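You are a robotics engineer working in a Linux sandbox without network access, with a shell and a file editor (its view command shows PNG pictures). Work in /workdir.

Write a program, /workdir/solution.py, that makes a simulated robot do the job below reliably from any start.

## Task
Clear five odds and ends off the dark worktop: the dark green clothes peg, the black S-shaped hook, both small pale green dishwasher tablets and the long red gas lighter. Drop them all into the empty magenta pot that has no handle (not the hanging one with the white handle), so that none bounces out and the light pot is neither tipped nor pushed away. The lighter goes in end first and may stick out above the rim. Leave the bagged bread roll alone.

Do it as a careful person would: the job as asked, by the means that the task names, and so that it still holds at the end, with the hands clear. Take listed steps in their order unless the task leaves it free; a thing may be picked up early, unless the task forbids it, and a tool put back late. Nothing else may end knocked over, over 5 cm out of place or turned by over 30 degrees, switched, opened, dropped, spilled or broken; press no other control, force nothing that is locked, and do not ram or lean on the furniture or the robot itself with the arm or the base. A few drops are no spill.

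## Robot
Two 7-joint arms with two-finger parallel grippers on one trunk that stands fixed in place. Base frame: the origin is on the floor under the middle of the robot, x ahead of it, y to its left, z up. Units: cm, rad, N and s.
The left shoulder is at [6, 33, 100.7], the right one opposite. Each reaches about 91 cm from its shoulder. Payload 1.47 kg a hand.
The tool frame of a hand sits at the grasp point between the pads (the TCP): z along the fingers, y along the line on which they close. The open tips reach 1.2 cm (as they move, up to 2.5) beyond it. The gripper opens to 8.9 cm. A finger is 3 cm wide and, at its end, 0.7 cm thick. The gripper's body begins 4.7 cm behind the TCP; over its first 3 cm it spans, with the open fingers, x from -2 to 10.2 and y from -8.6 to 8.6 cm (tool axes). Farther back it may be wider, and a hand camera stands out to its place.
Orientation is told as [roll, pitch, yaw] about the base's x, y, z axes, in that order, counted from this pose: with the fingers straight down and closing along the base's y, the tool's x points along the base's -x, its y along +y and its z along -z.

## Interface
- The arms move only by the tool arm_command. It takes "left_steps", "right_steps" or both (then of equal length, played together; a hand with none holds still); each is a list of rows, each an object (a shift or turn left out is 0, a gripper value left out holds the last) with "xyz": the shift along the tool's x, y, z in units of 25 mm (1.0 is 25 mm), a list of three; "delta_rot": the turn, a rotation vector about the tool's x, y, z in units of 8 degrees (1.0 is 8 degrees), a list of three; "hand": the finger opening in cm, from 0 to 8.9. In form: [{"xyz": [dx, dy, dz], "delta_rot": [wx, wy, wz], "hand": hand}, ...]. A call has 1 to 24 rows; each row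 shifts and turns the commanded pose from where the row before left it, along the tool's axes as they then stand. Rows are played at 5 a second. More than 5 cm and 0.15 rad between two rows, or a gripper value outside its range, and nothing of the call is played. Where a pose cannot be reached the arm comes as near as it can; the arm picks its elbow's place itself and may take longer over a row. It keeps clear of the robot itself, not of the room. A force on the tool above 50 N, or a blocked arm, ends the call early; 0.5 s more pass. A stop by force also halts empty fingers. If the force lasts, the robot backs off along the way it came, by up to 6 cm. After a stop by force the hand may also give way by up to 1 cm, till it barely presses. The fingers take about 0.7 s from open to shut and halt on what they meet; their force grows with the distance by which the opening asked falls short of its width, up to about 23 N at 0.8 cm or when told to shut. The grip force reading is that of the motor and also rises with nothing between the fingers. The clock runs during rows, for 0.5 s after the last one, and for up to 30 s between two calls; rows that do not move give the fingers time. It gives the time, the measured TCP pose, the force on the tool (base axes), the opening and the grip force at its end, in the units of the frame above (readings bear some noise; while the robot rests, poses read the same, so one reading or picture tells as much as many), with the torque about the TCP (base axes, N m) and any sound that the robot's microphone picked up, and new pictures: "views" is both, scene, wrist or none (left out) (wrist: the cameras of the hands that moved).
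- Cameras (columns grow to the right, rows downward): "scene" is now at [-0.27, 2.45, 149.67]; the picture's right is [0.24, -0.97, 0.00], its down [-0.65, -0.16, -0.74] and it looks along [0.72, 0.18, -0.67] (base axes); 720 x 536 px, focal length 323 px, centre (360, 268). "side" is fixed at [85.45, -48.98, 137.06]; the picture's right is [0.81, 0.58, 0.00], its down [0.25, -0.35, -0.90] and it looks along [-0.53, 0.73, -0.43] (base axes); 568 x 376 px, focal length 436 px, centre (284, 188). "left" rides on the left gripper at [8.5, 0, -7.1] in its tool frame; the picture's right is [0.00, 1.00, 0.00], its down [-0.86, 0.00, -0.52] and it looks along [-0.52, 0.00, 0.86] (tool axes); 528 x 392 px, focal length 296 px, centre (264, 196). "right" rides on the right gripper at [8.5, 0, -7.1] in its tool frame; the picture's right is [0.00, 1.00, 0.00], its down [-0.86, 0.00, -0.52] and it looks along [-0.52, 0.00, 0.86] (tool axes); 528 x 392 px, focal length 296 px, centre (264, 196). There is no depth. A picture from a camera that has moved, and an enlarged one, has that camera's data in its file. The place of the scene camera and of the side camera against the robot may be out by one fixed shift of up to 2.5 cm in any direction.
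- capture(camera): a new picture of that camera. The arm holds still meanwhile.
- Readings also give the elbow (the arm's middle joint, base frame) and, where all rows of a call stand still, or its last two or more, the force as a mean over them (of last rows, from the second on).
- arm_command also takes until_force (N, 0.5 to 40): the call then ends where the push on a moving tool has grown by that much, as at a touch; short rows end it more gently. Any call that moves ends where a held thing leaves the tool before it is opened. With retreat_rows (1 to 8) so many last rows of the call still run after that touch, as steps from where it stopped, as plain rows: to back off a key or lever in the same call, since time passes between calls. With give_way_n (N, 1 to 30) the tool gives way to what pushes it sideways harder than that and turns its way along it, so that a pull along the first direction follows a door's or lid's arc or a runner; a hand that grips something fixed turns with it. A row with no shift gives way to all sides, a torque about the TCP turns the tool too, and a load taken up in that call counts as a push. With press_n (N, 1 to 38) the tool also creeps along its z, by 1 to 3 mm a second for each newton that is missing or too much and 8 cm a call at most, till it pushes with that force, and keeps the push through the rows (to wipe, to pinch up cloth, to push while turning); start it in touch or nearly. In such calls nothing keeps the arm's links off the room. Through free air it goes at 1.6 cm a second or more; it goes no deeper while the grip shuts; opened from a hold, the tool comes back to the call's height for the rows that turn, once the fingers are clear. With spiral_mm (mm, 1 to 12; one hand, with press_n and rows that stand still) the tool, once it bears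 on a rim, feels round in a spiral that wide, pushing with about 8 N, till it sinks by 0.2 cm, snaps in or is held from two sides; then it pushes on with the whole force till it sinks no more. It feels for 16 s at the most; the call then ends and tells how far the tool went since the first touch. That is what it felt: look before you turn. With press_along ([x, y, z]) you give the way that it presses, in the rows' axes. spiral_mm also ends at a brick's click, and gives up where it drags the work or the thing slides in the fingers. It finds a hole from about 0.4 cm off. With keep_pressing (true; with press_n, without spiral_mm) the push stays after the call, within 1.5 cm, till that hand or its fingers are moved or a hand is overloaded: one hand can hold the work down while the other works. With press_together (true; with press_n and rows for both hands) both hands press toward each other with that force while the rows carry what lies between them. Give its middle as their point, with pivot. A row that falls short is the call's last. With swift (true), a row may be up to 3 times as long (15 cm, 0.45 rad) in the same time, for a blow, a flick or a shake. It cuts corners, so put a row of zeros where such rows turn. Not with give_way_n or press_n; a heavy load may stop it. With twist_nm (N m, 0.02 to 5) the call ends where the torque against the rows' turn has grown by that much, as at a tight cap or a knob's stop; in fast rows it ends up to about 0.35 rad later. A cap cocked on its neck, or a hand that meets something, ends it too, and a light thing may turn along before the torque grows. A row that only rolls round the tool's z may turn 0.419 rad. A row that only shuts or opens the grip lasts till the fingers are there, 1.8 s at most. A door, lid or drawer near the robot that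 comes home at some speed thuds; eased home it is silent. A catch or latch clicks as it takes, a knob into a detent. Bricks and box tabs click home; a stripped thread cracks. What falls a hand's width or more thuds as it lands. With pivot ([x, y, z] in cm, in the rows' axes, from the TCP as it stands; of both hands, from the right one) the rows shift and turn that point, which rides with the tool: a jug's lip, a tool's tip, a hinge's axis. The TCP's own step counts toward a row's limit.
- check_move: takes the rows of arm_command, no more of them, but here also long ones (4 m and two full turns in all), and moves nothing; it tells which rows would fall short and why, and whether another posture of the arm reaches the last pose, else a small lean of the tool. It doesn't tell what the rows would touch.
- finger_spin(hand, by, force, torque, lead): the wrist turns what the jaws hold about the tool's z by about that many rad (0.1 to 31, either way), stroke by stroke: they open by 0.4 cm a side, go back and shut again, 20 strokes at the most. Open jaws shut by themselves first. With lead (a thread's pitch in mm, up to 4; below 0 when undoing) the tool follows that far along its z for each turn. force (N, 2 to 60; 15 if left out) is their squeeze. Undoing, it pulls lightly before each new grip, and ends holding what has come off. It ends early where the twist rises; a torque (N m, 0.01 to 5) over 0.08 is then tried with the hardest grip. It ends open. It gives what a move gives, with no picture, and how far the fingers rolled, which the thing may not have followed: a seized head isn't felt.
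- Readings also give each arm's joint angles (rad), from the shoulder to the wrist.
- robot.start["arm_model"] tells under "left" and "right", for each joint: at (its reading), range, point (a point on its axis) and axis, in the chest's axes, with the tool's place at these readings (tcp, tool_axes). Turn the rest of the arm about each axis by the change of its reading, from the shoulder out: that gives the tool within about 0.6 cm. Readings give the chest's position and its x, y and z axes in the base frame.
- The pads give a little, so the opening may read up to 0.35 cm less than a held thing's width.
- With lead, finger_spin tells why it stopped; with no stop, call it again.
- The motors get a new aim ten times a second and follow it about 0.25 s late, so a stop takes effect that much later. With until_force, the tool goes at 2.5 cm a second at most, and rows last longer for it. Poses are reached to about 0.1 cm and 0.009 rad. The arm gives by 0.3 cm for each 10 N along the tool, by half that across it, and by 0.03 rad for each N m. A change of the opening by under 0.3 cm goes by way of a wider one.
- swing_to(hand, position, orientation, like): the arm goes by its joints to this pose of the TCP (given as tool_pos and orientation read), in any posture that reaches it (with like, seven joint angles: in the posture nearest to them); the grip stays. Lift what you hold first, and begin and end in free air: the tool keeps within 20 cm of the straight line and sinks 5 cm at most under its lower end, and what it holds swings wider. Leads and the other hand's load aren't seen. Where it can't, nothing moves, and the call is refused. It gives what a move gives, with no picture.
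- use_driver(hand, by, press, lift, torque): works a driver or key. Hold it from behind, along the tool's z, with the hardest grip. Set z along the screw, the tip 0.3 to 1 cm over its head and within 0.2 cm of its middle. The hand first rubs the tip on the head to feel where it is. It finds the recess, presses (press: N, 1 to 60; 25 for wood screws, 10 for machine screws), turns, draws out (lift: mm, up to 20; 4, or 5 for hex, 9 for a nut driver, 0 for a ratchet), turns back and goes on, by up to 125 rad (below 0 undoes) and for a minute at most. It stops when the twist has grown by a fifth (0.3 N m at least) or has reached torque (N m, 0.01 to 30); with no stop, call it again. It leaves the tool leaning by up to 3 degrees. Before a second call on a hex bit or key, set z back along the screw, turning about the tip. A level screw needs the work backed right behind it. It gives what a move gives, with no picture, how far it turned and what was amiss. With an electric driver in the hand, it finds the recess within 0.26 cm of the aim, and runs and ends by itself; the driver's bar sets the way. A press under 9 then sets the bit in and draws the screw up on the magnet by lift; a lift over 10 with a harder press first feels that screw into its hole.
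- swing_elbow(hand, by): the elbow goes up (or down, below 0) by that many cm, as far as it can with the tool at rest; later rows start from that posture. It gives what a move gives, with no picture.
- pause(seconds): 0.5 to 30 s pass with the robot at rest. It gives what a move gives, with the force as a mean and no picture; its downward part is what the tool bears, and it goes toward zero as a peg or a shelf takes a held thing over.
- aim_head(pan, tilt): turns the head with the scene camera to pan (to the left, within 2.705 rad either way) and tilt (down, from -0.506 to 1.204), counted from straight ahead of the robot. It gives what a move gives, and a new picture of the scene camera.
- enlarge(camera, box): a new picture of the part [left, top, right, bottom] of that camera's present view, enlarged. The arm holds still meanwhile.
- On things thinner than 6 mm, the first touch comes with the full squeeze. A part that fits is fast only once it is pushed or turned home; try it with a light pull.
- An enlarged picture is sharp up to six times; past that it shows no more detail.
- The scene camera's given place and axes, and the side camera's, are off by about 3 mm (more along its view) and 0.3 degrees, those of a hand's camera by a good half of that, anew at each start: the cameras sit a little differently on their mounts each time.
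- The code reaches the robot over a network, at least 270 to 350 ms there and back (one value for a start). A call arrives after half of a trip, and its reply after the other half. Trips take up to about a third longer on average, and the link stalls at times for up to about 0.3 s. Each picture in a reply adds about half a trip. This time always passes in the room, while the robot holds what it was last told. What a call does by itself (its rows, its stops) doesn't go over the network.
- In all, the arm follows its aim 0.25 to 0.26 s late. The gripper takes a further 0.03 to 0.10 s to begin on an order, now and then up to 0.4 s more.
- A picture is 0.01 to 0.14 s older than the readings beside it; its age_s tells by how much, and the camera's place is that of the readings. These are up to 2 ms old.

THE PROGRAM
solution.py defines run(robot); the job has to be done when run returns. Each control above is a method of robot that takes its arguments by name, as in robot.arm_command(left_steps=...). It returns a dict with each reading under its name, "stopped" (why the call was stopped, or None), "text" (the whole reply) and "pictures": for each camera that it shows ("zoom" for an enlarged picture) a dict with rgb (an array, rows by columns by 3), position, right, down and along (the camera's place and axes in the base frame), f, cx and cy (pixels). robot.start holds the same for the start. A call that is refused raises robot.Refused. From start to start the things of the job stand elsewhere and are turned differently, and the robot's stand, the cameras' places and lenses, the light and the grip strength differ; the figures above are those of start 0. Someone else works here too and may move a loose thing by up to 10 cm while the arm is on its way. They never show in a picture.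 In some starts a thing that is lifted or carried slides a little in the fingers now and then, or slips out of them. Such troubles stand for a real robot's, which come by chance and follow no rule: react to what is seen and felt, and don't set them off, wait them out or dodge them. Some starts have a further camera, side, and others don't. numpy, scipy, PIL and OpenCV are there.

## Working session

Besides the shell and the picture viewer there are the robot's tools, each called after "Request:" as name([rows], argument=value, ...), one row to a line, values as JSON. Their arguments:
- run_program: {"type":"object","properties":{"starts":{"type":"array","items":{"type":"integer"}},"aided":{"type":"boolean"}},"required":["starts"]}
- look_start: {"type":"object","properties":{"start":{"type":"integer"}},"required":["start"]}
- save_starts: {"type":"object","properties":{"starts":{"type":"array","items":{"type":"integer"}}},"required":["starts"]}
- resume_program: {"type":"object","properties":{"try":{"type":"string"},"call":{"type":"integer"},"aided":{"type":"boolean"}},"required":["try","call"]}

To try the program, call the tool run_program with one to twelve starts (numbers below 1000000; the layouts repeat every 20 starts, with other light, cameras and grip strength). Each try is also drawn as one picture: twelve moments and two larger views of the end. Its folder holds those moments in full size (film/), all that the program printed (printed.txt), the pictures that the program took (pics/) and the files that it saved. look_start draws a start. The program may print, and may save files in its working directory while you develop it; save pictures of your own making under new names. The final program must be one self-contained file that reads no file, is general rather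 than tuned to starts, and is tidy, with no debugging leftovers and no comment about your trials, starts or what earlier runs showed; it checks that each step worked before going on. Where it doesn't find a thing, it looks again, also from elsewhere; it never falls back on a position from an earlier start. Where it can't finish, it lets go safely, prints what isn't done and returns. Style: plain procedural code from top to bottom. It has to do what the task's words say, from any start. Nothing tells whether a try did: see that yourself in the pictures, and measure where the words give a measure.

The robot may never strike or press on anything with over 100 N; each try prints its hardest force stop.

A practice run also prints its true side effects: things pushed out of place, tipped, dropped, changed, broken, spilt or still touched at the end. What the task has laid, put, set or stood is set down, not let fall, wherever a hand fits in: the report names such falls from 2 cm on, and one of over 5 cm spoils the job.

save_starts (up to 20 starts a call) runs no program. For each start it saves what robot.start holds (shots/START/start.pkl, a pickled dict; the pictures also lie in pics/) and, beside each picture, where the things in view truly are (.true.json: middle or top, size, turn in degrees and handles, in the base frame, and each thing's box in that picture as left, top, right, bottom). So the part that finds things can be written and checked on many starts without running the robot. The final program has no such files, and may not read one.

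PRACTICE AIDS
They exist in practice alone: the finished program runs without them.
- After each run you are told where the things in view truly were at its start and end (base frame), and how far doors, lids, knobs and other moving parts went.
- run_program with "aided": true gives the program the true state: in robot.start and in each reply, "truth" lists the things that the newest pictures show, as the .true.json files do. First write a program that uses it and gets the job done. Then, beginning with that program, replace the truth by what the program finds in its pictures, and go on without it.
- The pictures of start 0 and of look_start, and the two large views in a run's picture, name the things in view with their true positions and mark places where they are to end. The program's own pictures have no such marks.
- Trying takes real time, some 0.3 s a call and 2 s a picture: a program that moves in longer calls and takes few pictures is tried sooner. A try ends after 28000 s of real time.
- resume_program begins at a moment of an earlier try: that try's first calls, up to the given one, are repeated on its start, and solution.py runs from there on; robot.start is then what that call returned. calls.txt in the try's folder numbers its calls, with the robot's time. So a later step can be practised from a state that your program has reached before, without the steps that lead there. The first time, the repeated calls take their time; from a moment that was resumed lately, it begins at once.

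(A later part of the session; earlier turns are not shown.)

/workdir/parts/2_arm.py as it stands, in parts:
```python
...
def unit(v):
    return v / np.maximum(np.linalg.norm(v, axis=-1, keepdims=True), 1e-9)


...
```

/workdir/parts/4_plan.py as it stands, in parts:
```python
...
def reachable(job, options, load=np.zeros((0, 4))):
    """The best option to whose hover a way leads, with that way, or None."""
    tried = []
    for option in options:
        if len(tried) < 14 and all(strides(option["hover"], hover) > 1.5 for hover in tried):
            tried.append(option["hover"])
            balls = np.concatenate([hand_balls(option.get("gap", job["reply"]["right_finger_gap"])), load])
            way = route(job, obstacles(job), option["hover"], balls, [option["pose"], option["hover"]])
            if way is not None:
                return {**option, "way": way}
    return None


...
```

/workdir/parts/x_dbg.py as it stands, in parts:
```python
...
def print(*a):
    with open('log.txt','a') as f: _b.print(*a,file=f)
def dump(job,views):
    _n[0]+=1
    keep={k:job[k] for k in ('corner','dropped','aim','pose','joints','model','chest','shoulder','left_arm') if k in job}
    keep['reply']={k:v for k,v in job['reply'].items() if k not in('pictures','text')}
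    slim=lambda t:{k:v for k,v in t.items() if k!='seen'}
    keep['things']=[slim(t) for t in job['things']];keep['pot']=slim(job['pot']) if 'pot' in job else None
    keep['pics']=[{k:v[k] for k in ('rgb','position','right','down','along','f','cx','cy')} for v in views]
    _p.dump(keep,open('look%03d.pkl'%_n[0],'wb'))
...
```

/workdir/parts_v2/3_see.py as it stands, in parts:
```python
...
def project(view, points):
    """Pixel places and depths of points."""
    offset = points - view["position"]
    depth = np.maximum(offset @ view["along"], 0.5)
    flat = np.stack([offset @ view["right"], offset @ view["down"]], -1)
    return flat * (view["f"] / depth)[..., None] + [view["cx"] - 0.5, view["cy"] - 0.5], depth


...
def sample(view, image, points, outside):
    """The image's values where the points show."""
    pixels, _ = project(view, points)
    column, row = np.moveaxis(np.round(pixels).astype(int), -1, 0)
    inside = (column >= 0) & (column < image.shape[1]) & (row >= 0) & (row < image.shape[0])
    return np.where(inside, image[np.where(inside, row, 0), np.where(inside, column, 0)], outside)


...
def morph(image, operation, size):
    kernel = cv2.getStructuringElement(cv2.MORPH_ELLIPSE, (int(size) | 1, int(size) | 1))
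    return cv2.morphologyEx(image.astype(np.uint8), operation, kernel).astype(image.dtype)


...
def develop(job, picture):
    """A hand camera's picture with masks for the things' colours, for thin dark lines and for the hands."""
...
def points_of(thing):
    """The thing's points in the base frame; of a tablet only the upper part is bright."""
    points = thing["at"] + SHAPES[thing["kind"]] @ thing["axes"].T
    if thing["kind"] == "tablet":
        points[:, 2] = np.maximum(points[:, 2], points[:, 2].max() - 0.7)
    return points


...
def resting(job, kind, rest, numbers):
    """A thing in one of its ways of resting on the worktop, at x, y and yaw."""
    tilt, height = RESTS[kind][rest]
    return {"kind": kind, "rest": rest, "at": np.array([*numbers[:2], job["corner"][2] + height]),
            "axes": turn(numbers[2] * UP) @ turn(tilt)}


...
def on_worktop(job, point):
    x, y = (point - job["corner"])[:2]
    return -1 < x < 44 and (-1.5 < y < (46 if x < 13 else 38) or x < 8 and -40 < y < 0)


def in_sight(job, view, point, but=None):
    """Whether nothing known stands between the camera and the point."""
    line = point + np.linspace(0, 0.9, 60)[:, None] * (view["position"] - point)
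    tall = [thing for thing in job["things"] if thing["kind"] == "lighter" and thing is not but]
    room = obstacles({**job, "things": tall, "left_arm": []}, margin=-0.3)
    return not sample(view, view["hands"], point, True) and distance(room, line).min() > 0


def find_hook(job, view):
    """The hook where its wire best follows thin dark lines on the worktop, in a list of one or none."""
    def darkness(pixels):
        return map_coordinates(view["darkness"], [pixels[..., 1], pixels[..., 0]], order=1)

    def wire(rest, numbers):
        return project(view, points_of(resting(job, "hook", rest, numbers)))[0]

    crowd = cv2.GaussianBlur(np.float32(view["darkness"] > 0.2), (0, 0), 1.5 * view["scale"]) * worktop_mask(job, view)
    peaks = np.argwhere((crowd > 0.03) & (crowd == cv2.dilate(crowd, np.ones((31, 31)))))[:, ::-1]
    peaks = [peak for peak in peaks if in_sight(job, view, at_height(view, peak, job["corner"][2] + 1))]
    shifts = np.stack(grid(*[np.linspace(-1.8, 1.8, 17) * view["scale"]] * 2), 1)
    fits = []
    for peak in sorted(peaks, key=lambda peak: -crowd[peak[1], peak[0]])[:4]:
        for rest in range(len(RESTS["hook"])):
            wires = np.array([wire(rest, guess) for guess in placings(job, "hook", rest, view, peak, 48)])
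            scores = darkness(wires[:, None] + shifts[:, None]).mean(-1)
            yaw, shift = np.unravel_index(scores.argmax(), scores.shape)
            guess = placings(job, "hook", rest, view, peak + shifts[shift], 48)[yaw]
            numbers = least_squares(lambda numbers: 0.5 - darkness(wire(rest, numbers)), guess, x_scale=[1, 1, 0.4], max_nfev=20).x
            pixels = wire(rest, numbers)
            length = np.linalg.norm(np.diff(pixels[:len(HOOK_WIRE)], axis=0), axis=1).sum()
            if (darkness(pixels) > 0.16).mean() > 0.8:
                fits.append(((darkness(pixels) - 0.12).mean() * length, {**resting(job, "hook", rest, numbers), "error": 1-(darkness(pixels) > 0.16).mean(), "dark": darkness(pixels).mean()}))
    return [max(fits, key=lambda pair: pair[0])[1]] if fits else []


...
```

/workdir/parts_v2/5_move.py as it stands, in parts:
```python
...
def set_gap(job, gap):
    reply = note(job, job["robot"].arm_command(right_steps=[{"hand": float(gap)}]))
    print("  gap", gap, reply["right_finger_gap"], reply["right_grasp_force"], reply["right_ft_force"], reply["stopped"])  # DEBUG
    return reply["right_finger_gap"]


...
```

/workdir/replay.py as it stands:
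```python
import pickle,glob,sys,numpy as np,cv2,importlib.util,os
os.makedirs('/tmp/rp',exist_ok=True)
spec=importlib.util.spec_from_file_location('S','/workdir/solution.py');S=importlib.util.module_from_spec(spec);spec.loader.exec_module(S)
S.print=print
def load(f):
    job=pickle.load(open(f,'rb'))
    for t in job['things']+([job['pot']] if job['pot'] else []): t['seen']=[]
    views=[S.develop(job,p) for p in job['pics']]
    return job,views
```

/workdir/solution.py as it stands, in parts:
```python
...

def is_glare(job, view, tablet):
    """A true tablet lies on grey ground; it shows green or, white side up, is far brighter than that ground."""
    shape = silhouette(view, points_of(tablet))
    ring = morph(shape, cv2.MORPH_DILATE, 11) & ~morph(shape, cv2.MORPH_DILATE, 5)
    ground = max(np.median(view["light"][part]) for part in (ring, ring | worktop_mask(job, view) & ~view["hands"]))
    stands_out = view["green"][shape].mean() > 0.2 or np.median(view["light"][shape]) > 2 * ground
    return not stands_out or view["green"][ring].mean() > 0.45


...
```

View /tmp/m.jpg

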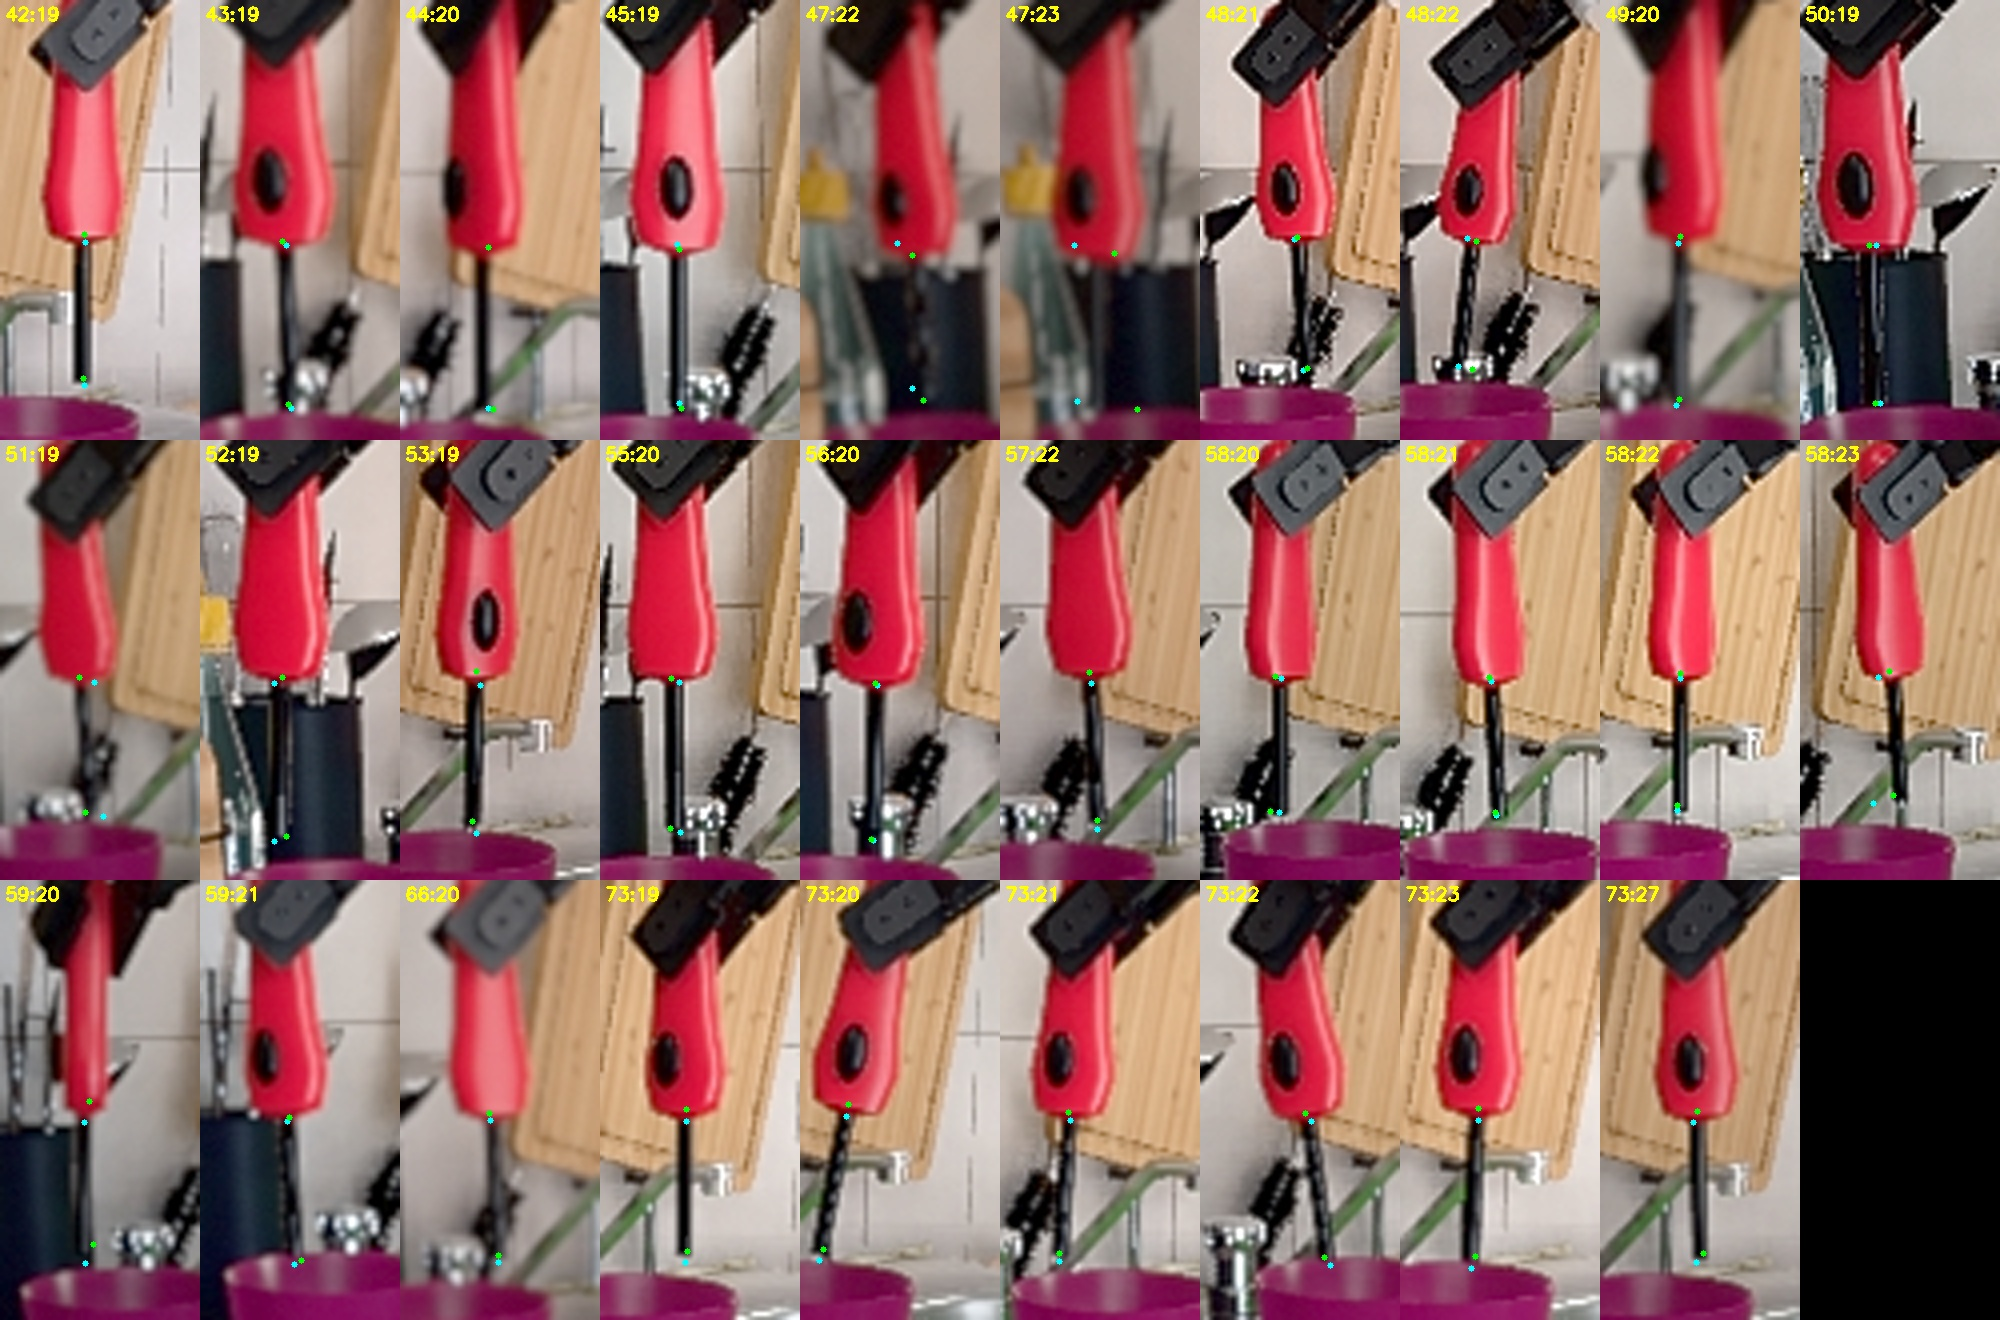

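```bash
cd /workdir && cat > /tmp/t7.py <<'EOF'
import sys,re; sys.path.insert(0,'/workdir')
from replay import *
from multiprocessing import Pool
np.set_printoptions(precision=2,suppress=True,linewidth=200)
src=open('/workdir/parts/3_see.py').read()
a=src.index('def find_hook');b=src.index('def is_glare')
code=src[a:b].replace("if (darkness(pixels) > 0.16).mean() > 0.8:","if (darkness(pixels) > 0.16).mean() > 0.6:").replace("resting(job, \"hook\", rest, numbers)))\n    return [max(fits, key=lambda pair: pair[0])[1]] if fits else []","resting(job, 'hook', rest, numbers),(darkness(pixels) > 0.16).mean(),darkness(pixels).mean(),length))\n    return fits")
exec(code,S.__dict__)
def one(d):
    out=[]
    for f in sorted(glob.glob(d+'/look*.pkl'))[2:]:
        job=pickle.load(open(f,'rb'))
        for t in job['things']+[job['pot']]: t['seen']=[]
        if job['reply']['right_finger_gap']<2.3 and job['reply']['right_grasp_force']>5: continue
        v=S.develop(job,job['pics'][0])
        for s,t,cov,m,l in S.find_hook(job,v):
            p=S.points_of(t)
            out.append((d[-11:],int(f[-7:-4]),s,cov,m,l,t['rest'],p.mean(0),S.unit(v['position']-p.mean(0))[2],'hook' in job['dropped'],[S.points_of(o).mean(0) for o in job['things'] if o['kind']=='hook']))
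    return out
R=sum(Pool(2).map(one,sorted(glob.glob('/workdir/runs/01[1-3]_*'))),[])
pickle.dump(R,open('/tmp/hooks.pkl','wb'))
EOF
time python3 /tmp/t7.py; python3 - <<'EOF'
import pickle,numpy as np,collections
np.set_printoptions(precision=1,suppress=True)
R=pickle.load(open('/tmp/hooks.pkl','rb'))
true={}
for r in R:
    if r[1]<=5 and r[3]>.9 and (r[0] not in true or r[4]>true[r[0]][1]): true[r[0]]=(r[7],r[4])
G=collections.defaultdict(list)
for r in R: G[(r[0],r[1],np.linalg.norm(r[7]-true[r[0]][0])<3 and not r[9])].append(r)
T=[];F=[]
for k,g in G.items():
    r=max(g,key=lambda r:r[2]*(r[3]>.8)+r[3]*1e-3); (T if k[2] else F).append(r)
for name,i in (('cov',3),('mean',4),('len',5),('steep',8)): print(name,np.percentile([r[i] for r in T],[0,2,5,10,25,50,90]).round(2).tolist())
print(len(T))
for r in T:
    if r[3]<.9 or r[4]<.25 or r[6]: print('T',r[0],r[1],'cov %.2f m %.2f l %d rest %d steep %.2f'%(r[3],r[4],r[5],r[6],r[8]),r[7]-true[r[0]][0])
for r in F: print('F',r[0],r[1],'cov %.2f m %.2f l %d rest %d steep %.2f'%(r[3],r[4],r[5],r[6],r[8]),r[7],r[9])
EOF
```

```text
cov [0.64, 0.72, 0.82, 0.89, 0.97, 1.0, 1.0]
mean [0.24, 0.25, 0.27, 0.31, 0.33, 0.34, 0.37]
len [87.5, 104.25, 105.67, 106.3, 108.09, 110.55, 190.81]
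steep [0.42, 0.67, 0.82, 0.88, 0.92, 0.95, 1.0]
116
T 011_start47 7 cov 0.79 m 0.25 l 112 rest 0 steep 0.90 [0.1 0.1 0. ]
T 012_start50 7 cov 0.82 m 0.27 l 112 rest 0 steep 0.91 [ 0.1 -0.   0.1]
T 012_start50 9 cov 0.64 m 0.24 l 87 rest 3 steep 0.82 [1.7 0.5 0.9]
T 012_start52 7 cov 0.79 m 0.26 l 112 rest 0 steep 0.90 [ 0.1 -0.1  0.1]
T 012_start52 9 cov 0.64 m 0.25 l 92 rest 2 steep 0.82 [1.6 0.8 0.2]
T 012_start53 3 cov 0.88 m 0.31 l 107 rest 0 steep 0.92 [-0.  0.  0.]
T 012_start53 5 cov 0.88 m 0.27 l 105 rest 0 steep 0.42 [-0.9 -0.2  0. ]
T 012_start53 9 cov 0.88 m 0.32 l 172 rest 0 steep 0.66 [0.1 0.2 0.3]
T 013_start54 4 cov 0.88 m 0.30 l 109 rest 0 steep 0.96 [-0.1 -0.1  0. ]
T 013_start56 5 cov 0.82 m 0.28 l 155 rest 0 steep 0.67 [-0.1  0.5  0. ]
T 013_start57 9 cov 0.70 m 0.25 l 220 rest 0 steep 0.95 [0.4 0.6 0. ]
T 013_start73 5 cov 0.88 m 0.26 l 103 rest 0 steep 0.43 [-0.6 -1.   0. ]
F 011_start42 4 cov 0.64 m 0.23 l 108 rest 1 steep 0.91 [49.3 -3.5 87.8] False
F 011_start42 5 cov 0.70 m 0.24 l 186 rest 0 steep 0.91 [53.3 10.3 87.4] False
F 011_start42 8 cov 0.73 m 0.24 l 112 rest 2 steep 0.68 [51.8 -3.3 87.5] False
F 011_start42 9 cov 0.70 m 0.22 l 143 rest 1 steep 0.87 [ 73.9 -11.   87.8] False
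F 011_start42 10 cov 0.61 m 0.21 l 109 rest 1 steep 0.89 [52.6  9.9 87.8] True
F 011_start42 11 cov 0.70 m 0.25 l 116 rest 3 steep 0.58 [54.4 -3.8 88.2] True
F 011_start42 14 cov 0.67 m 0.21 l 209 rest 0 steep 0.79 [48.1 -5.4 87.4] True
F 011_start43 5 cov 0.76 m 0.22 l 128 rest 3 steep 0.64 [69.2  9.7 88.2] False
F 011_start43 9 cov 0.64 m 0.25 l 101 rest 0 steep 0.75 [ 52.3 -10.5  87.4] False
F 011_start43 10 cov 0.61 m 0.20 l 110 rest 1 steep 0.85 [ 68.7 -16.1  87.8] True
F 011_start43 11 cov 0.70 m 0.26 l 235 rest 1 steep 0.96 [43.5 14.7 87.8] True
F 011_start43 13 cov 0.61 m 0.18 l 110 rest 1 steep 0.85 [ 68.3 -16.1  87.8] True
F 011_start43 20 cov 0.61 m 0.20 l 111 rest 1 steep 0.85 [ 68.2 -16.1  87.8] True
F 011_start44 3 cov 0.61 m 0.17 l 92 rest 3 steep 0.99 [50.2 -9.8 88.4] False
F 011_start44 5 cov 0.67 m 0.21 l 133 rest 3 steep 0.77 [52.5 16.4 88.4] False
F 011_start44 8 cov 0.67 m 0.23 l 180 rest 3 steep 0.79 [50.3 -8.8 88.4] False
F 011_start44 9 cov 0.82 m 0.27 l 69 rest 3 steep 0.66 [44.  -9.3 88.4] False
F 011_start44 11 cov 0.61 m 0.17 l 183 rest 2 steep 0.65 [ 62.1 -15.2  87.7] True
F 011_start44 21 cov 0.61 m 0.19 l 110 rest 1 steep 0.86 [ 68.9 -15.9  88. ] True
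F 011_start45 5 cov 0.64 m 0.20 l 193 rest 1 steep 0.98 [59.4 15.5 88.1] False
F 011_start45 7 cov 0.61 m 0.20 l 110 rest 1 steep 0.85 [ 73.8 -11.1  88.1] False
F 011_start45 9 cov 0.70 m 0.26 l 124 rest 0 steep 0.88 [61.  -1.  87.7] False
F 011_start45 10 cov 0.61 m 0.19 l 111 rest 1 steep 0.85 [ 73.6 -11.1  88.1] True
F 011_start45 13 cov 0.61 m 0.20 l 110 rest 1 steep 0.86 [ 73.2 -11.1  88.1] True
F 011_start45 15 cov 0.64 m 0.23 l 101 rest 3 steep 0.86 [80.5 -2.9 88.5] True
F 011_start45 16 cov 0.61 m 0.21 l 110 rest 1 steep 0.85 [ 73.6 -11.1  88.1] True
F 011_start45 19 cov 0.70 m 0.23 l 62 rest 3 steep 0.84 [64.1 32.7 88.5] True
F 011_start46 6 cov 0.61 m 0.19 l 155 rest 0 steep 0.43 [68.6 16.2 87.7] False
F 011_start46 7 cov 0.70 m 0.19 l 145 rest 0 steep 0.50 [68.9 14.1 87.7] False
F 011_start46 10 cov 0.73 m 0.25 l 187 rest 0 steep 0.98 [58.6  3.7 87.7] False
F 011_start46 12 cov 0.61 m 0.22 l 200 rest 0 steep 0.99 [58.3  5.2 87.7] False
F 011_start46 14 cov 0.61 m 0.22 l 179 rest 3 steep 0.99 [59.6  6.4 88.5] False
F 011_start46 16 cov 0.64 m 0.22 l 199 rest 0 steep 0.99 [58.3  5.2 87.7] False
F 011_start46 18 cov 0.64 m 0.23 l 177 rest 3 steep 0.99 [59.7  6.7 88.5] False
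F 011_start46 20 cov 0.64 m 0.22 l 198 rest 0 steep 0.99 [58.3  5.2 87.7] False
F 011_start46 22 cov 0.64 m 0.22 l 198 rest 0 steep 1.00 [58.3  5.2 87.7] False
F 011_start46 24 cov 0.64 m 0.22 l 198 rest 0 steep 1.00 [58.3  5.2 87.7] False
F 011_start46 26 cov 0.64 m 0.23 l 175 rest 3 steep 0.99 [59.6  6.7 88.5] False
F 011_start46 28 cov 0.61 m 0.23 l 176 rest 3 steep 0.99 [59.7  6.7 88.5] False
F 011_start46 30 cov 0.64 m 0.22 l 196 rest 0 steep 1.00 [58.3  5.2 87.7] False
F 011_start46 32 cov 0.64 m 0.23 l 174 rest 3 steep 0.99 [59.6  6.8 88.5] False
F 011_start46 34 cov 0.67 m 0.22 l 195 rest 0 steep 1.00 [58.3  5.2 87.7] False
F 011_start46 36 cov 0.64 m 0.23 l 173 rest 3 steep 0.99 [59.6  6.8 88.5] False
F 011_start46 38 cov 0.64 m 0.23 l 192 rest 0 steep 1.00 [59.6  4.3 87.7] False
F 011_start47 5 cov 0.67 m 0.22 l 141 rest 1 steep 0.58 [78.4  4.  88. ] False
F 011_start47 8 cov 0.70 m 0.23 l 144 rest 1 steep 0.68 [50.5 -7.4 88. ] False
F 011_start47 9 cov 0.61 m 0.22 l 104 rest 2 steep 0.87 [61.3 -1.3 87.8] False
F 011_start47 14 cov 0.64 m 0.24 l 112 rest 2 steep 0.52 [ 75.1 -10.5  87.8] True
F 012_start48 5 cov 0.67 m 0.25 l 169 rest 3 steep 0.94 [68.5 11.8 88.1] False
F 012_start48 7 cov 0.67 m 0.19 l 110 rest 1 steep 0.88 [ 79.3 -15.8  87.8] False
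F 012_start48 8 cov 0.73 m 0.22 l 150 rest 3 steep 0.74 [60.1 -4.9 88.2] False
F 012_start48 9 cov 0.73 m 0.24 l 105 rest 2 steep 0.88 [65.6 -7.8 87.5] False
F 012_start48 10 cov 0.64 m 0.20 l 103 rest 3 steep 0.95 [69.  11.3 88.2] True
F 012_start48 14 cov 0.61 m 0.19 l 58 rest 2 steep 0.52 [87.8 19.7 87.6] True
F 012_start48 15 cov 0.61 m 0.21 l 110 rest 1 steep 0.88 [ 79.7 -15.9  87.8] True
F 012_start48 17 cov 0.61 m 0.18 l 135 rest 1 steep 0.80 [ 83.5 -15.9  87.8] True
F 012_start48 20 cov 0.70 m 0.23 l 137 rest 1 steep 0.88 [ 54.3 -11.9  87.8] True
F 012_start48 23 cov 0.61 m 0.19 l 110 rest 1 steep 0.88 [ 79.2 -15.9  87.8] True
F 012_start49 5 cov 0.64 m 0.23 l 107 rest 3 steep 0.91 [49.3  2.1 87.9] False
F 012_start49 6 cov 0.73 m 0.22 l 190 rest 0 steep 1.00 [60.4 15.7 87.1] False
F 012_start49 9 cov 0.61 m 0.22 l 168 rest 1 steep 0.70 [52.8 17.8 87.8] False
F 012_start49 10 cov 0.61 m 0.20 l 143 rest 3 steep 0.87 [53.1 17.  88.2] False
F 012_start49 15 cov 0.67 m 0.21 l 174 rest 3 steep 0.97 [51.4 21.5 88.2] True
F 012_start49 17 cov 0.64 m 0.21 l 111 rest 1 steep 0.90 [48.6  0.6 87.8] True
F 012_start50 5 cov 0.67 m 0.22 l 205 rest 0 steep 0.93 [55.2 12.5 87.3] False
F 012_start50 8 cov 0.61 m 0.21 l 160 rest 1 steep 0.66 [64.8 -5.6 87.8] False
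F 012_start50 9 cov 0.64 m 0.22 l 131 rest 3 steep 0.87 [57.3 15.4 88.2] False
F 012_start50 12 cov 0.61 m 0.23 l 134 rest 3 steep 0.89 [57.2 15.3 88.2] True
F 012_start51 3 cov 0.61 m 0.16 l 81 rest 3 steep 0.81 [61.2 12.9 87.8] False
F 012_start51 7 cov 0.61 m 0.19 l 110 rest 1 steep 0.88 [ 79.4 -16.3  87.7] False
F 012_start51 8 cov 0.61 m 0.19 l 177 rest 3 steep 0.75 [55.1 -4.3 88.1] False
F 012_start51 12 cov 0.91 m 0.31 l 47 rest 2 steep 0.38 [104.9 -17.8  87.5] True
F 012_start51 13 cov 0.64 m 0.20 l 110 rest 1 steep 0.89 [ 79.6 -16.3  87.8] True
F 012_start51 16 cov 0.61 m 0.20 l 110 rest 1 steep 0.88 [ 79.6 -16.2  87.8] True
F 012_start51 20 cov 0.61 m 0.20 l 111 rest 1 steep 0.88 [ 80.  -16.3  87.8] True
F 012_start52 4 cov 0.64 m 0.23 l 96 rest 3 steep 0.97 [56.7  5.4 88.2] False
F 012_start52 7 cov 0.64 m 0.23 l 96 rest 3 steep 0.97 [56.7  5.3 88.2] False
F 012_start52 8 cov 0.67 m 0.22 l 154 rest 3 steep 0.75 [50.5 -4.9 88.2] False
F 012_start52 10 cov 0.64 m 0.24 l 96 rest 3 steep 0.97 [56.7  5.4 88.2] True
F 012_start52 12 cov 0.61 m 0.20 l 133 rest 1 steep 0.79 [73.3  5.7 87.8] True
F 012_start52 14 cov 0.61 m 0.19 l 189 rest 0 steep 0.89 [53.3 -9.4 87.4] True
F 012_start52 16 cov 0.67 m 0.20 l 86 rest 3 steep 0.96 [73.4  5.9 88.2] True
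F 012_start53 4 cov 0.67 m 0.22 l 107 rest 1 steep 0.91 [49.2 -2.7 87.5] False
F 012_start53 9 cov 0.61 m 0.18 l 332 rest 1 steep 0.86 [57.7  9.8 87.8] False
F 012_start53 10 cov 0.94 m 0.28 l 108 rest 0 steep 0.98 [58.  -3.3 87.4] False
F 012_start53 11 cov 0.61 m 0.22 l 119 rest 3 steep 0.71 [ 64.8 -15.2  88.2] False
F 013_start54 3 cov 0.61 m 0.19 l 86 rest 3 steep 0.96 [58.8 -8.1 88. ] False
F 013_start54 4 cov 0.64 m 0.22 l 100 rest 3 steep 0.96 [57. -6. 88.] False
F 013_start54 5 cov 0.88 m 0.29 l 111 rest 0 steep 0.56 [74.8  2.2 87.2] False
F 013_start54 6 cov 1.00 m 0.37 l 97 rest 0 steep 0.42 [74.8  1.8 87.2] False
F 013_start54 8 cov 0.61 m 0.20 l 103 rest 3 steep 0.94 [58.6 -7.1 88.2] False
F 013_start54 11 cov 1.00 m 0.33 l 112 rest 0 steep 0.92 [51.5 -4.2 87.4] True
F 013_start54 12 cov 1.00 m 0.38 l 208 rest 0 steep 0.98 [51.5 -4.3 87.4] True
F 013_start54 14 cov 0.61 m 0.20 l 103 rest 3 steep 0.94 [58.7 -7.1 88.2] True
F 013_start54 18 cov 0.61 m 0.20 l 176 rest 3 steep 0.97 [45.8 17.9 88.2] True
F 013_start54 21 cov 0.61 m 0.16 l 112 rest 1 steep 0.84 [ 72.8 -16.1  87.8] True
F 013_start54 27 cov 0.67 m 0.16 l 83 rest 3 steep 0.93 [43.8 15.  88.2] True
F 013_start55 3 cov 0.61 m 0.21 l 113 rest 1 steep 0.85 [53.8 14.7 88. ] False
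F 013_start55 5 cov 0.76 m 0.23 l 131 rest 3 steep 0.74 [ 69.2 -12.2  88.4] False
F 013_start55 8 cov 0.61 m 0.21 l 121 rest 3 steep 0.64 [67.3 -8.  88.2] False
F 013_start55 10 cov 0.67 m 0.24 l 108 rest 3 steep 0.90 [49.5  3.4 88.3] True
F 013_start55 13 cov 0.61 m 0.21 l 107 rest 1 steep 0.91 [49.7  4.  87.8] True
F 013_start55 14 cov 0.70 m 0.27 l 138 rest 0 steep 0.67 [ 79.7 -12.9  87.4] True
F 013_start55 16 cov 0.67 m 0.22 l 64 rest 3 steep 0.41 [ 95.2 -15.1  88.2] True
F 013_start55 17 cov 0.67 m 0.21 l 108 rest 1 steep 0.91 [49.8  4.7 87.8] True
F 013_start55 21 cov 0.64 m 0.21 l 110 rest 3 steep 0.90 [49.5  2.9 88.2] True
F 013_start56 5 cov 0.61 m 0.18 l 155 rest 0 steep 0.69 [45.   1.3 87.5] False
F 013_start56 8 cov 0.79 m 0.28 l 119 rest 3 steep 0.57 [ 62.7 -13.   88.3] False
F 013_start56 12 cov 0.76 m 0.30 l 88 rest 2 steep 0.71 [ 60.2 -15.4  87.5] True
F 013_start56 15 cov 0.76 m 0.29 l 87 rest 2 steep 0.73 [ 60.3 -15.1  87.6] True
F 013_start56 17 cov 0.67 m 0.21 l 113 rest 1 steep 0.80 [75.5  3.9 87.8] True
F 013_start56 19 cov 0.67 m 0.24 l 131 rest 1 steep 0.81 [72.9  5.  87.8] True
F 013_start57 6 cov 0.64 m 0.19 l 145 rest 2 steep 0.84 [68.3 11.6 87.5] False
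F 013_start57 14 cov 0.67 m 0.19 l 152 rest 3 steep 0.96 [57.2 13.3 88.2] True
F 013_start57 16 cov 0.61 m 0.21 l 111 rest 1 steep 0.85 [ 75.1 -16.1  87.8] True
F 013_start57 23 cov 0.61 m 0.20 l 111 rest 1 steep 0.85 [ 74.1 -16.2  87.8] True
F 013_start58 4 cov 0.61 m 0.23 l 93 rest 3 steep 0.97 [58.6 12.3 88.3] False
F 013_start58 9 cov 0.64 m 0.22 l 153 rest 1 steep 0.71 [ 54.8 -10.3  87.8] False
F 013_start58 13 cov 0.64 m 0.23 l 118 rest 1 steep 0.72 [78.7  5.  87.8] True
F 013_start58 16 cov 0.67 m 0.24 l 119 rest 1 steep 0.73 [77.9  5.1 87.8] True
F 013_start59 4 cov 0.67 m 0.20 l 111 rest 1 steep 0.84 [ 78.5 -15.7  88.1] False
F 013_start59 5 cov 0.70 m 0.20 l 168 rest 1 steep 0.81 [69.8 -6.2 88.1] False
F 013_start59 7 cov 0.67 m 0.21 l 112 rest 1 steep 0.84 [ 78.2 -15.9  87.8] False
F 013_start59 8 cov 0.67 m 0.23 l 116 rest 2 steep 0.56 [ 76.4 -11.8  87.6] False
F 013_start59 10 cov 0.67 m 0.21 l 110 rest 1 steep 0.84 [ 78.6 -15.8  87.8] True
F 013_start59 11 cov 0.64 m 0.23 l 191 rest 0 steep 1.00 [ 82.4 -12.3  87.4] True
F 013_start59 13 cov 0.61 m 0.21 l 111 rest 1 steep 0.84 [ 78.9 -15.9  87.8] True
F 013_start59 15 cov 0.70 m 0.23 l 62 rest 3 steep 0.43 [ 99.9 -15.2  88.3] True
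F 013_start59 16 cov 0.64 m 0.20 l 112 rest 1 steep 0.84 [ 78.6 -15.8  87.8] True
F 013_start59 18 cov 0.61 m 0.21 l 121 rest 1 steep 0.80 [85.1  4.5 87.8] True
F 013_start59 20 cov 0.67 m 0.23 l 100 rest 1 steep 0.88 [ 80.  -15.9  87.8] True
F 013_start66 6 cov 0.61 m 0.17 l 154 rest 0 steep 0.44 [68.8 14.3 87.5] False
F 013_start66 8 cov 0.61 m 0.21 l 111 rest 1 steep 0.85 [ 78.6 -16.3  87.8] False
F 013_start66 9 cov 0.64 m 0.21 l 159 rest 1 steep 0.68 [68.  -9.4 87.8] False
F 013_start66 11 cov 0.61 m 0.16 l 83 rest 3 steep 0.89 [53.   5.6 88.2] True
F 013_start66 14 cov 0.64 m 0.20 l 111 rest 1 steep 0.85 [ 78.2 -16.2  87.8] True
F 013_start66 15 cov 0.61 m 0.21 l 211 rest 1 steep 0.93 [58.5  9.8 87.8] True
F 013_start66 16 cov 0.61 m 0.17 l 57 rest 2 steep 0.48 [93.3 21.5 87.6] True
F 013_start66 17 cov 0.61 m 0.20 l 110 rest 1 steep 0.85 [ 78.2 -16.3  87.8] True
F 013_start73 4 cov 0.70 m 0.24 l 108 rest 1 steep 0.91 [49.2 -2.8 87.5] False
F 013_start73 5 cov 0.64 m 0.23 l 110 rest 1 steep 0.46 [55.7 -2.6 87.5] False
F 013_start73 7 cov 0.64 m 0.24 l 100 rest 3 steep 0.94 [ 56.7 -10.8  88.2] False
F 013_start73 8 cov 0.61 m 0.21 l 152 rest 3 steep 0.88 [59.6  6.3 88.2] False
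F 013_start73 10 cov 0.64 m 0.23 l 100 rest 3 steep 0.94 [ 56.7 -10.8  88.2] True
F 013_start73 11 cov 0.67 m 0.20 l 209 rest 1 steep 0.92 [58.6 10.2 87.8] True
F 013_start73 13 cov 0.64 m 0.24 l 100 rest 3 steep 0.94 [ 56.7 -10.8  88.2] True
F 013_start73 14 cov 0.61 m 0.17 l 187 rest 2 steep 0.67 [ 67.9 -15.5  87.5] True
F 013_start73 16 cov 0.64 m 0.23 l 110 rest 1 steep 0.91 [49.  -3.5 87.8] True
F 013_start73 24 cov 0.64 m 0.24 l 110 rest 1 steep 0.91 [49.2 -3.4 87.8] True
F 013_start73 28 cov 0.61 m 0.20 l 107 rest 3 steep 0.91 [49.1 -3.2 88.2] True
real	2m43.571s
user	4m39.205s
sys	0m23.534s
```

```bash
cd /workdir && cat > /tmp/t8.py <<'EOF'
import sys,re; sys.path.insert(0,'/workdir')
from replay import *
from multiprocessing import Pool
from scipy.ndimage import map_coordinates
src=open('/workdir/parts/3_see.py').read()
a=src.index('def find_hook');b=src.index('def is_glare')
code=src[a:b].replace("if (darkness(pixels) > 0.16).mean() > 0.8:","if (darkness(pixels) > 0.16).mean() > 0.55:").replace("resting(job, \"hook\", rest, numbers)))\n    return [max(fits, key=lambda pair: pair[0])[1]] if fits else []","resting(job, 'hook', rest, numbers),darkness(pixels),length))\n    return fits")
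exec(code,S.__dict__)
def one(d):
    out=[]
    for f in sorted(glob.glob(d+'/look*.pkl'))[2:]:
        job=pickle.load(open(f,'rb'))
        for t in job['things']+[job['pot']]: t['seen']=[]
        if job['reply']['right_finger_gap']<2.3 and job['reply']['right_grasp_force']>5: continue
        v=S.develop(job,job['pics'][0])
        grey=np.uint8(255*v['light']);sc=v['scale']
        beside=np.minimum(S.morph(grey,cv2.MORPH_CLOSE,max(.85*sc,7)),1.1*cv2.medianBlur(grey,int(2*sc)|1))
        raw=S.morph(np.uint8(255*np.clip((beside-grey)/(beside+5),0,1)),cv2.MORPH_DILATE,3)/255
        for s,t,dk,l in S.find_hook(job,v):
            p=S.points_of(t);px=S.project(v,p)[0]
            vis=np.array([S.in_sight(job,v,q+.2*S.UP) for q in p])
            col=S.sample(v,S.morph(np.any(list(v['masks'].values()),0),cv2.MORPH_DILATE,5),p,True)
            x0,y0=np.clip(px.mean(0).astype(int)-40,0,[528-80,392-80])
            out.append(dict(run=d[-11:],i=int(f[-7:-4]),s=s,dk=dk,l=l,rest=t['rest'],at=p.mean(0),vis=vis,col=col,raw=map_coordinates(raw,[px[:,1],px[:,0]],order=1),bes=np.median(S.sample(v,beside,p,0)),on=np.mean([S.on_worktop(job,q) for q in p]),dropped='hook' in job['dropped'],crop=v['rgb'][y0:y0+80,x0:x0+80].copy(),px=px-[x0,y0]))
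    return out
R=sum(Pool(2).map(one,sorted(glob.glob('/workdir/runs/01[1-3]_*'))),[])
pickle.dump(R,open('/tmp/hooks2.pkl','wb'))
EOF
time python3 /tmp/t8.py; cat > /tmp/t9.py <<'EOF'
import pickle,numpy as np,collections,cv2
np.set_printoptions(precision=2,suppress=True,linewidth=200)
R=pickle.load(open('/tmp/hooks2.pkl','rb'))
true={}
for r in R:
    if r['i']<=5 and (r['dk']>.16).mean()>.9 and (r['run'] not in true or r['dk'].mean()>true[r['run']][1]): true[r['run']]=(r['at'],r['dk'].mean())
G=collections.defaultdict(list)
for r in R:
    t=np.linalg.norm(r['at']-true[r['run']][0])<3 and not r['dropped'] or (r['run'][-2:],r['i']) in (('54',11),('54',12),('53',10)) and r['dk'].mean()>.27
    r['v']=r['vis']&~r['col']
    G[(r['run'],r['i'],t)].append(r)
def feats(r):
    v=r['v']
    if v.sum()<5: return [0,0,0,0]
    return [v.mean(),(r['dk'][v]>.16).mean(),np.median(r['raw'][v]),np.percentile(r['raw'][v],20)]
T=np.array([feats(max(g,key=lambda r:r['s'])) for k,g in G.items() if k[2]])
Fr=[r for k,g in G.items() if not k[2] for r in g]
F=np.array([feats(r) for r in Fr])
print('true',len(T));print(np.percentile(T,[0,2,5,10,25,50],axis=0))
ok=(F[:,0]>.65)&np.array([r['on']>.6 for r in Fr])
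print('false',len(F),ok.sum());print(np.percentile(F[ok],[50,90,97,99,100],axis=0))
for k in np.flatnonzero(ok)[np.argsort(-F[ok][:,1])[:8]]: print(Fr[k]['run'],Fr[k]['i'],Fr[k]['rest'],Fr[k]['at'],F[k])
EOF
python3 /tmp/t9.py
```

```text
true 119
[[0.33 0.61 0.39 0.1 ]
 [0.8  0.76 0.41 0.21]
 [0.88 0.91 0.47 0.36]
 [1.   0.94 0.52 0.4 ]
 [1.   0.97 0.57 0.48]
 [1.   1.   0.64 0.54]]
false 402 337
[[1.   0.64 0.35 0.11]
 [1.   0.76 0.5  0.2 ]
 [1.   0.82 0.69 0.3 ]
 [1.   0.86 0.81 0.38]
 [1.   0.91 0.84 0.48]]
013_start73 8 3 [59.55  6.26 88.21] [0.67 0.91 0.57 0.29]
013_start55 3 2 [ 80.01 -12.42  87.76] [0.7  0.87 0.5  0.3 ]
013_start55 5 3 [ 69.16 -12.19  88.44] [0.88 0.86 0.36 0.28]
012_start48 9 2 [65.61 -7.82 87.53] [0.85 0.86 0.75 0.42]
013_start56 12 0 [ 61.91 -14.73  87.38] [0.82 0.85 0.84 0.45]
011_start47 8 1 [50.5  -7.43 88.04] [0.82 0.85 0.47 0.31]
013_start59 5 1 [69.75 -6.24 88.08] [0.79 0.85 0.34 0.25]
013_start58 9 1 [ 54.75 -10.3   87.8 ] [0.76 0.84 0.43 0.27]
real	3m42.055s
user	6m25.370s
sys	0m29.224s
```

```bash
cd /workdir && cat >> /tmp/t9.py <<'EOF'
print('----')
def passes(r,vmin,cov):
    v=r['v']
    return r['on']>.6 and v.mean()>vmin and (r['dk'][v]>.16).mean()>cov
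for vmin in (.7,.8,.9):
    for cov in (.8,.85,.88,.9):
        t=[any(passes(r,vmin,cov) for r in g) for k,g in G.items() if k[2]]
        f=[any(passes(r,vmin,cov) for r in g) for k,g in G.items() if not k[2]]
        print(vmin,cov,'missed',len(t)-sum(t),'false',sum(f))
for k,g in G.items():
    if k[2] and not any(passes(r,.8,.87) for r in g): print(k,[(r['rest'],np.round(feats(r),2).tolist()) for r in g][:2])
EOF
python3 /tmp/t9.py | sed -n '/----/,$p' | cut -c1-200
```

```text
----
0.7 0.8 missed 5 false 11
0.7 0.85 missed 5 false 4
0.7 0.88 missed 7 false 0
0.7 0.9 missed 7 false 0
0.8 0.8 missed 6 false 7
0.8 0.85 missed 6 false 4
0.8 0.88 missed 8 false 0
0.8 0.9 missed 8 false 0
0.9 0.8 missed 10 false 0
0.9 0.85 missed 10 false 0
0.9 0.88 missed 12 false 0
0.9 0.9 missed 12 false 0
('012_start50', 9, True) [(0, [1.0, 0.61, 0.6, 0.1]), (2, [1.0, 0.61, 0.54, 0.09])]
('012_start52', 7, True) [(0, [0.79, 1.0, 0.67, 0.57]), (1, [0.91, 0.63, 0.52, 0.1])]
('012_start52', 9, True) [(0, [1.0, 0.61, 0.61, 0.11]), (2, [1.0, 0.64, 0.68, 0.11])]
('012_start53', 5, True) [(0, [0.33, 1.0, 0.62, 0.54]), (1, [0.79, 0.54, 0.23, 0.11])]
('013_start57', 9, True) [(0, [1.0, 0.7, 0.55, 0.15]), (2, [1.0, 0.7, 0.57, 0.13])]
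('013_start73', 5, True) [(0, [0.42, 1.0, 0.81, 0.41]), (2, [0.18, 1.0, 0.92, 0.9])]
```

```bash
cd /workdir && cat > /tmp/t10.py <<'EOF'
import sys; sys.path.insert(0,'/workdir')
from replay import *
ims=[]
for r,i in (('012_start50',9),('012_start52',9),('013_start57',9)):
    job,views=load('/workdir/runs/%s/look%03d.pkl'%(r,i));v=views[0]
    h=[t for t in job['things'] if t['kind']=='hook'][0]
    px=S.project(v,S.points_of(h))[0]
    x0,y0=np.clip(px.mean(0).astype(int)-90,0,[528-180,392-180])
    im=(255*(v['rgb'][:,:,::-1]/255)**.7).astype('u1')[y0:y0+180,x0:x0+180].copy()
    d=cv2.cvtColor(np.uint8(v['darkness']*600)[y0:y0+180,x0:x0+180],cv2.COLOR_GRAY2BGR)
    for p in px: cv2.circle(d,tuple((p-[x0,y0]).astype(int)),1,(0,0,255),-1)
    ims.append(np.vstack([im,d]))
cv2.imwrite('/tmp/m.jpg',cv2.resize(np.hstack(ims),None,fx=1.6,fy=1.6))
EOF
python3 /tmp/t10.py
```

```text
Traceback (most recent call last):
  File "/tmp/t10.py", line 6, in <module>
    h=[t for t in job['things'] if t['kind']=='hook'][0]
      ~~~~~~~~~~~~~~~~~~~~~~~~~~~~~~~~~~~~~~~~~~~~~~~^^^
IndexError: list index out of range
```

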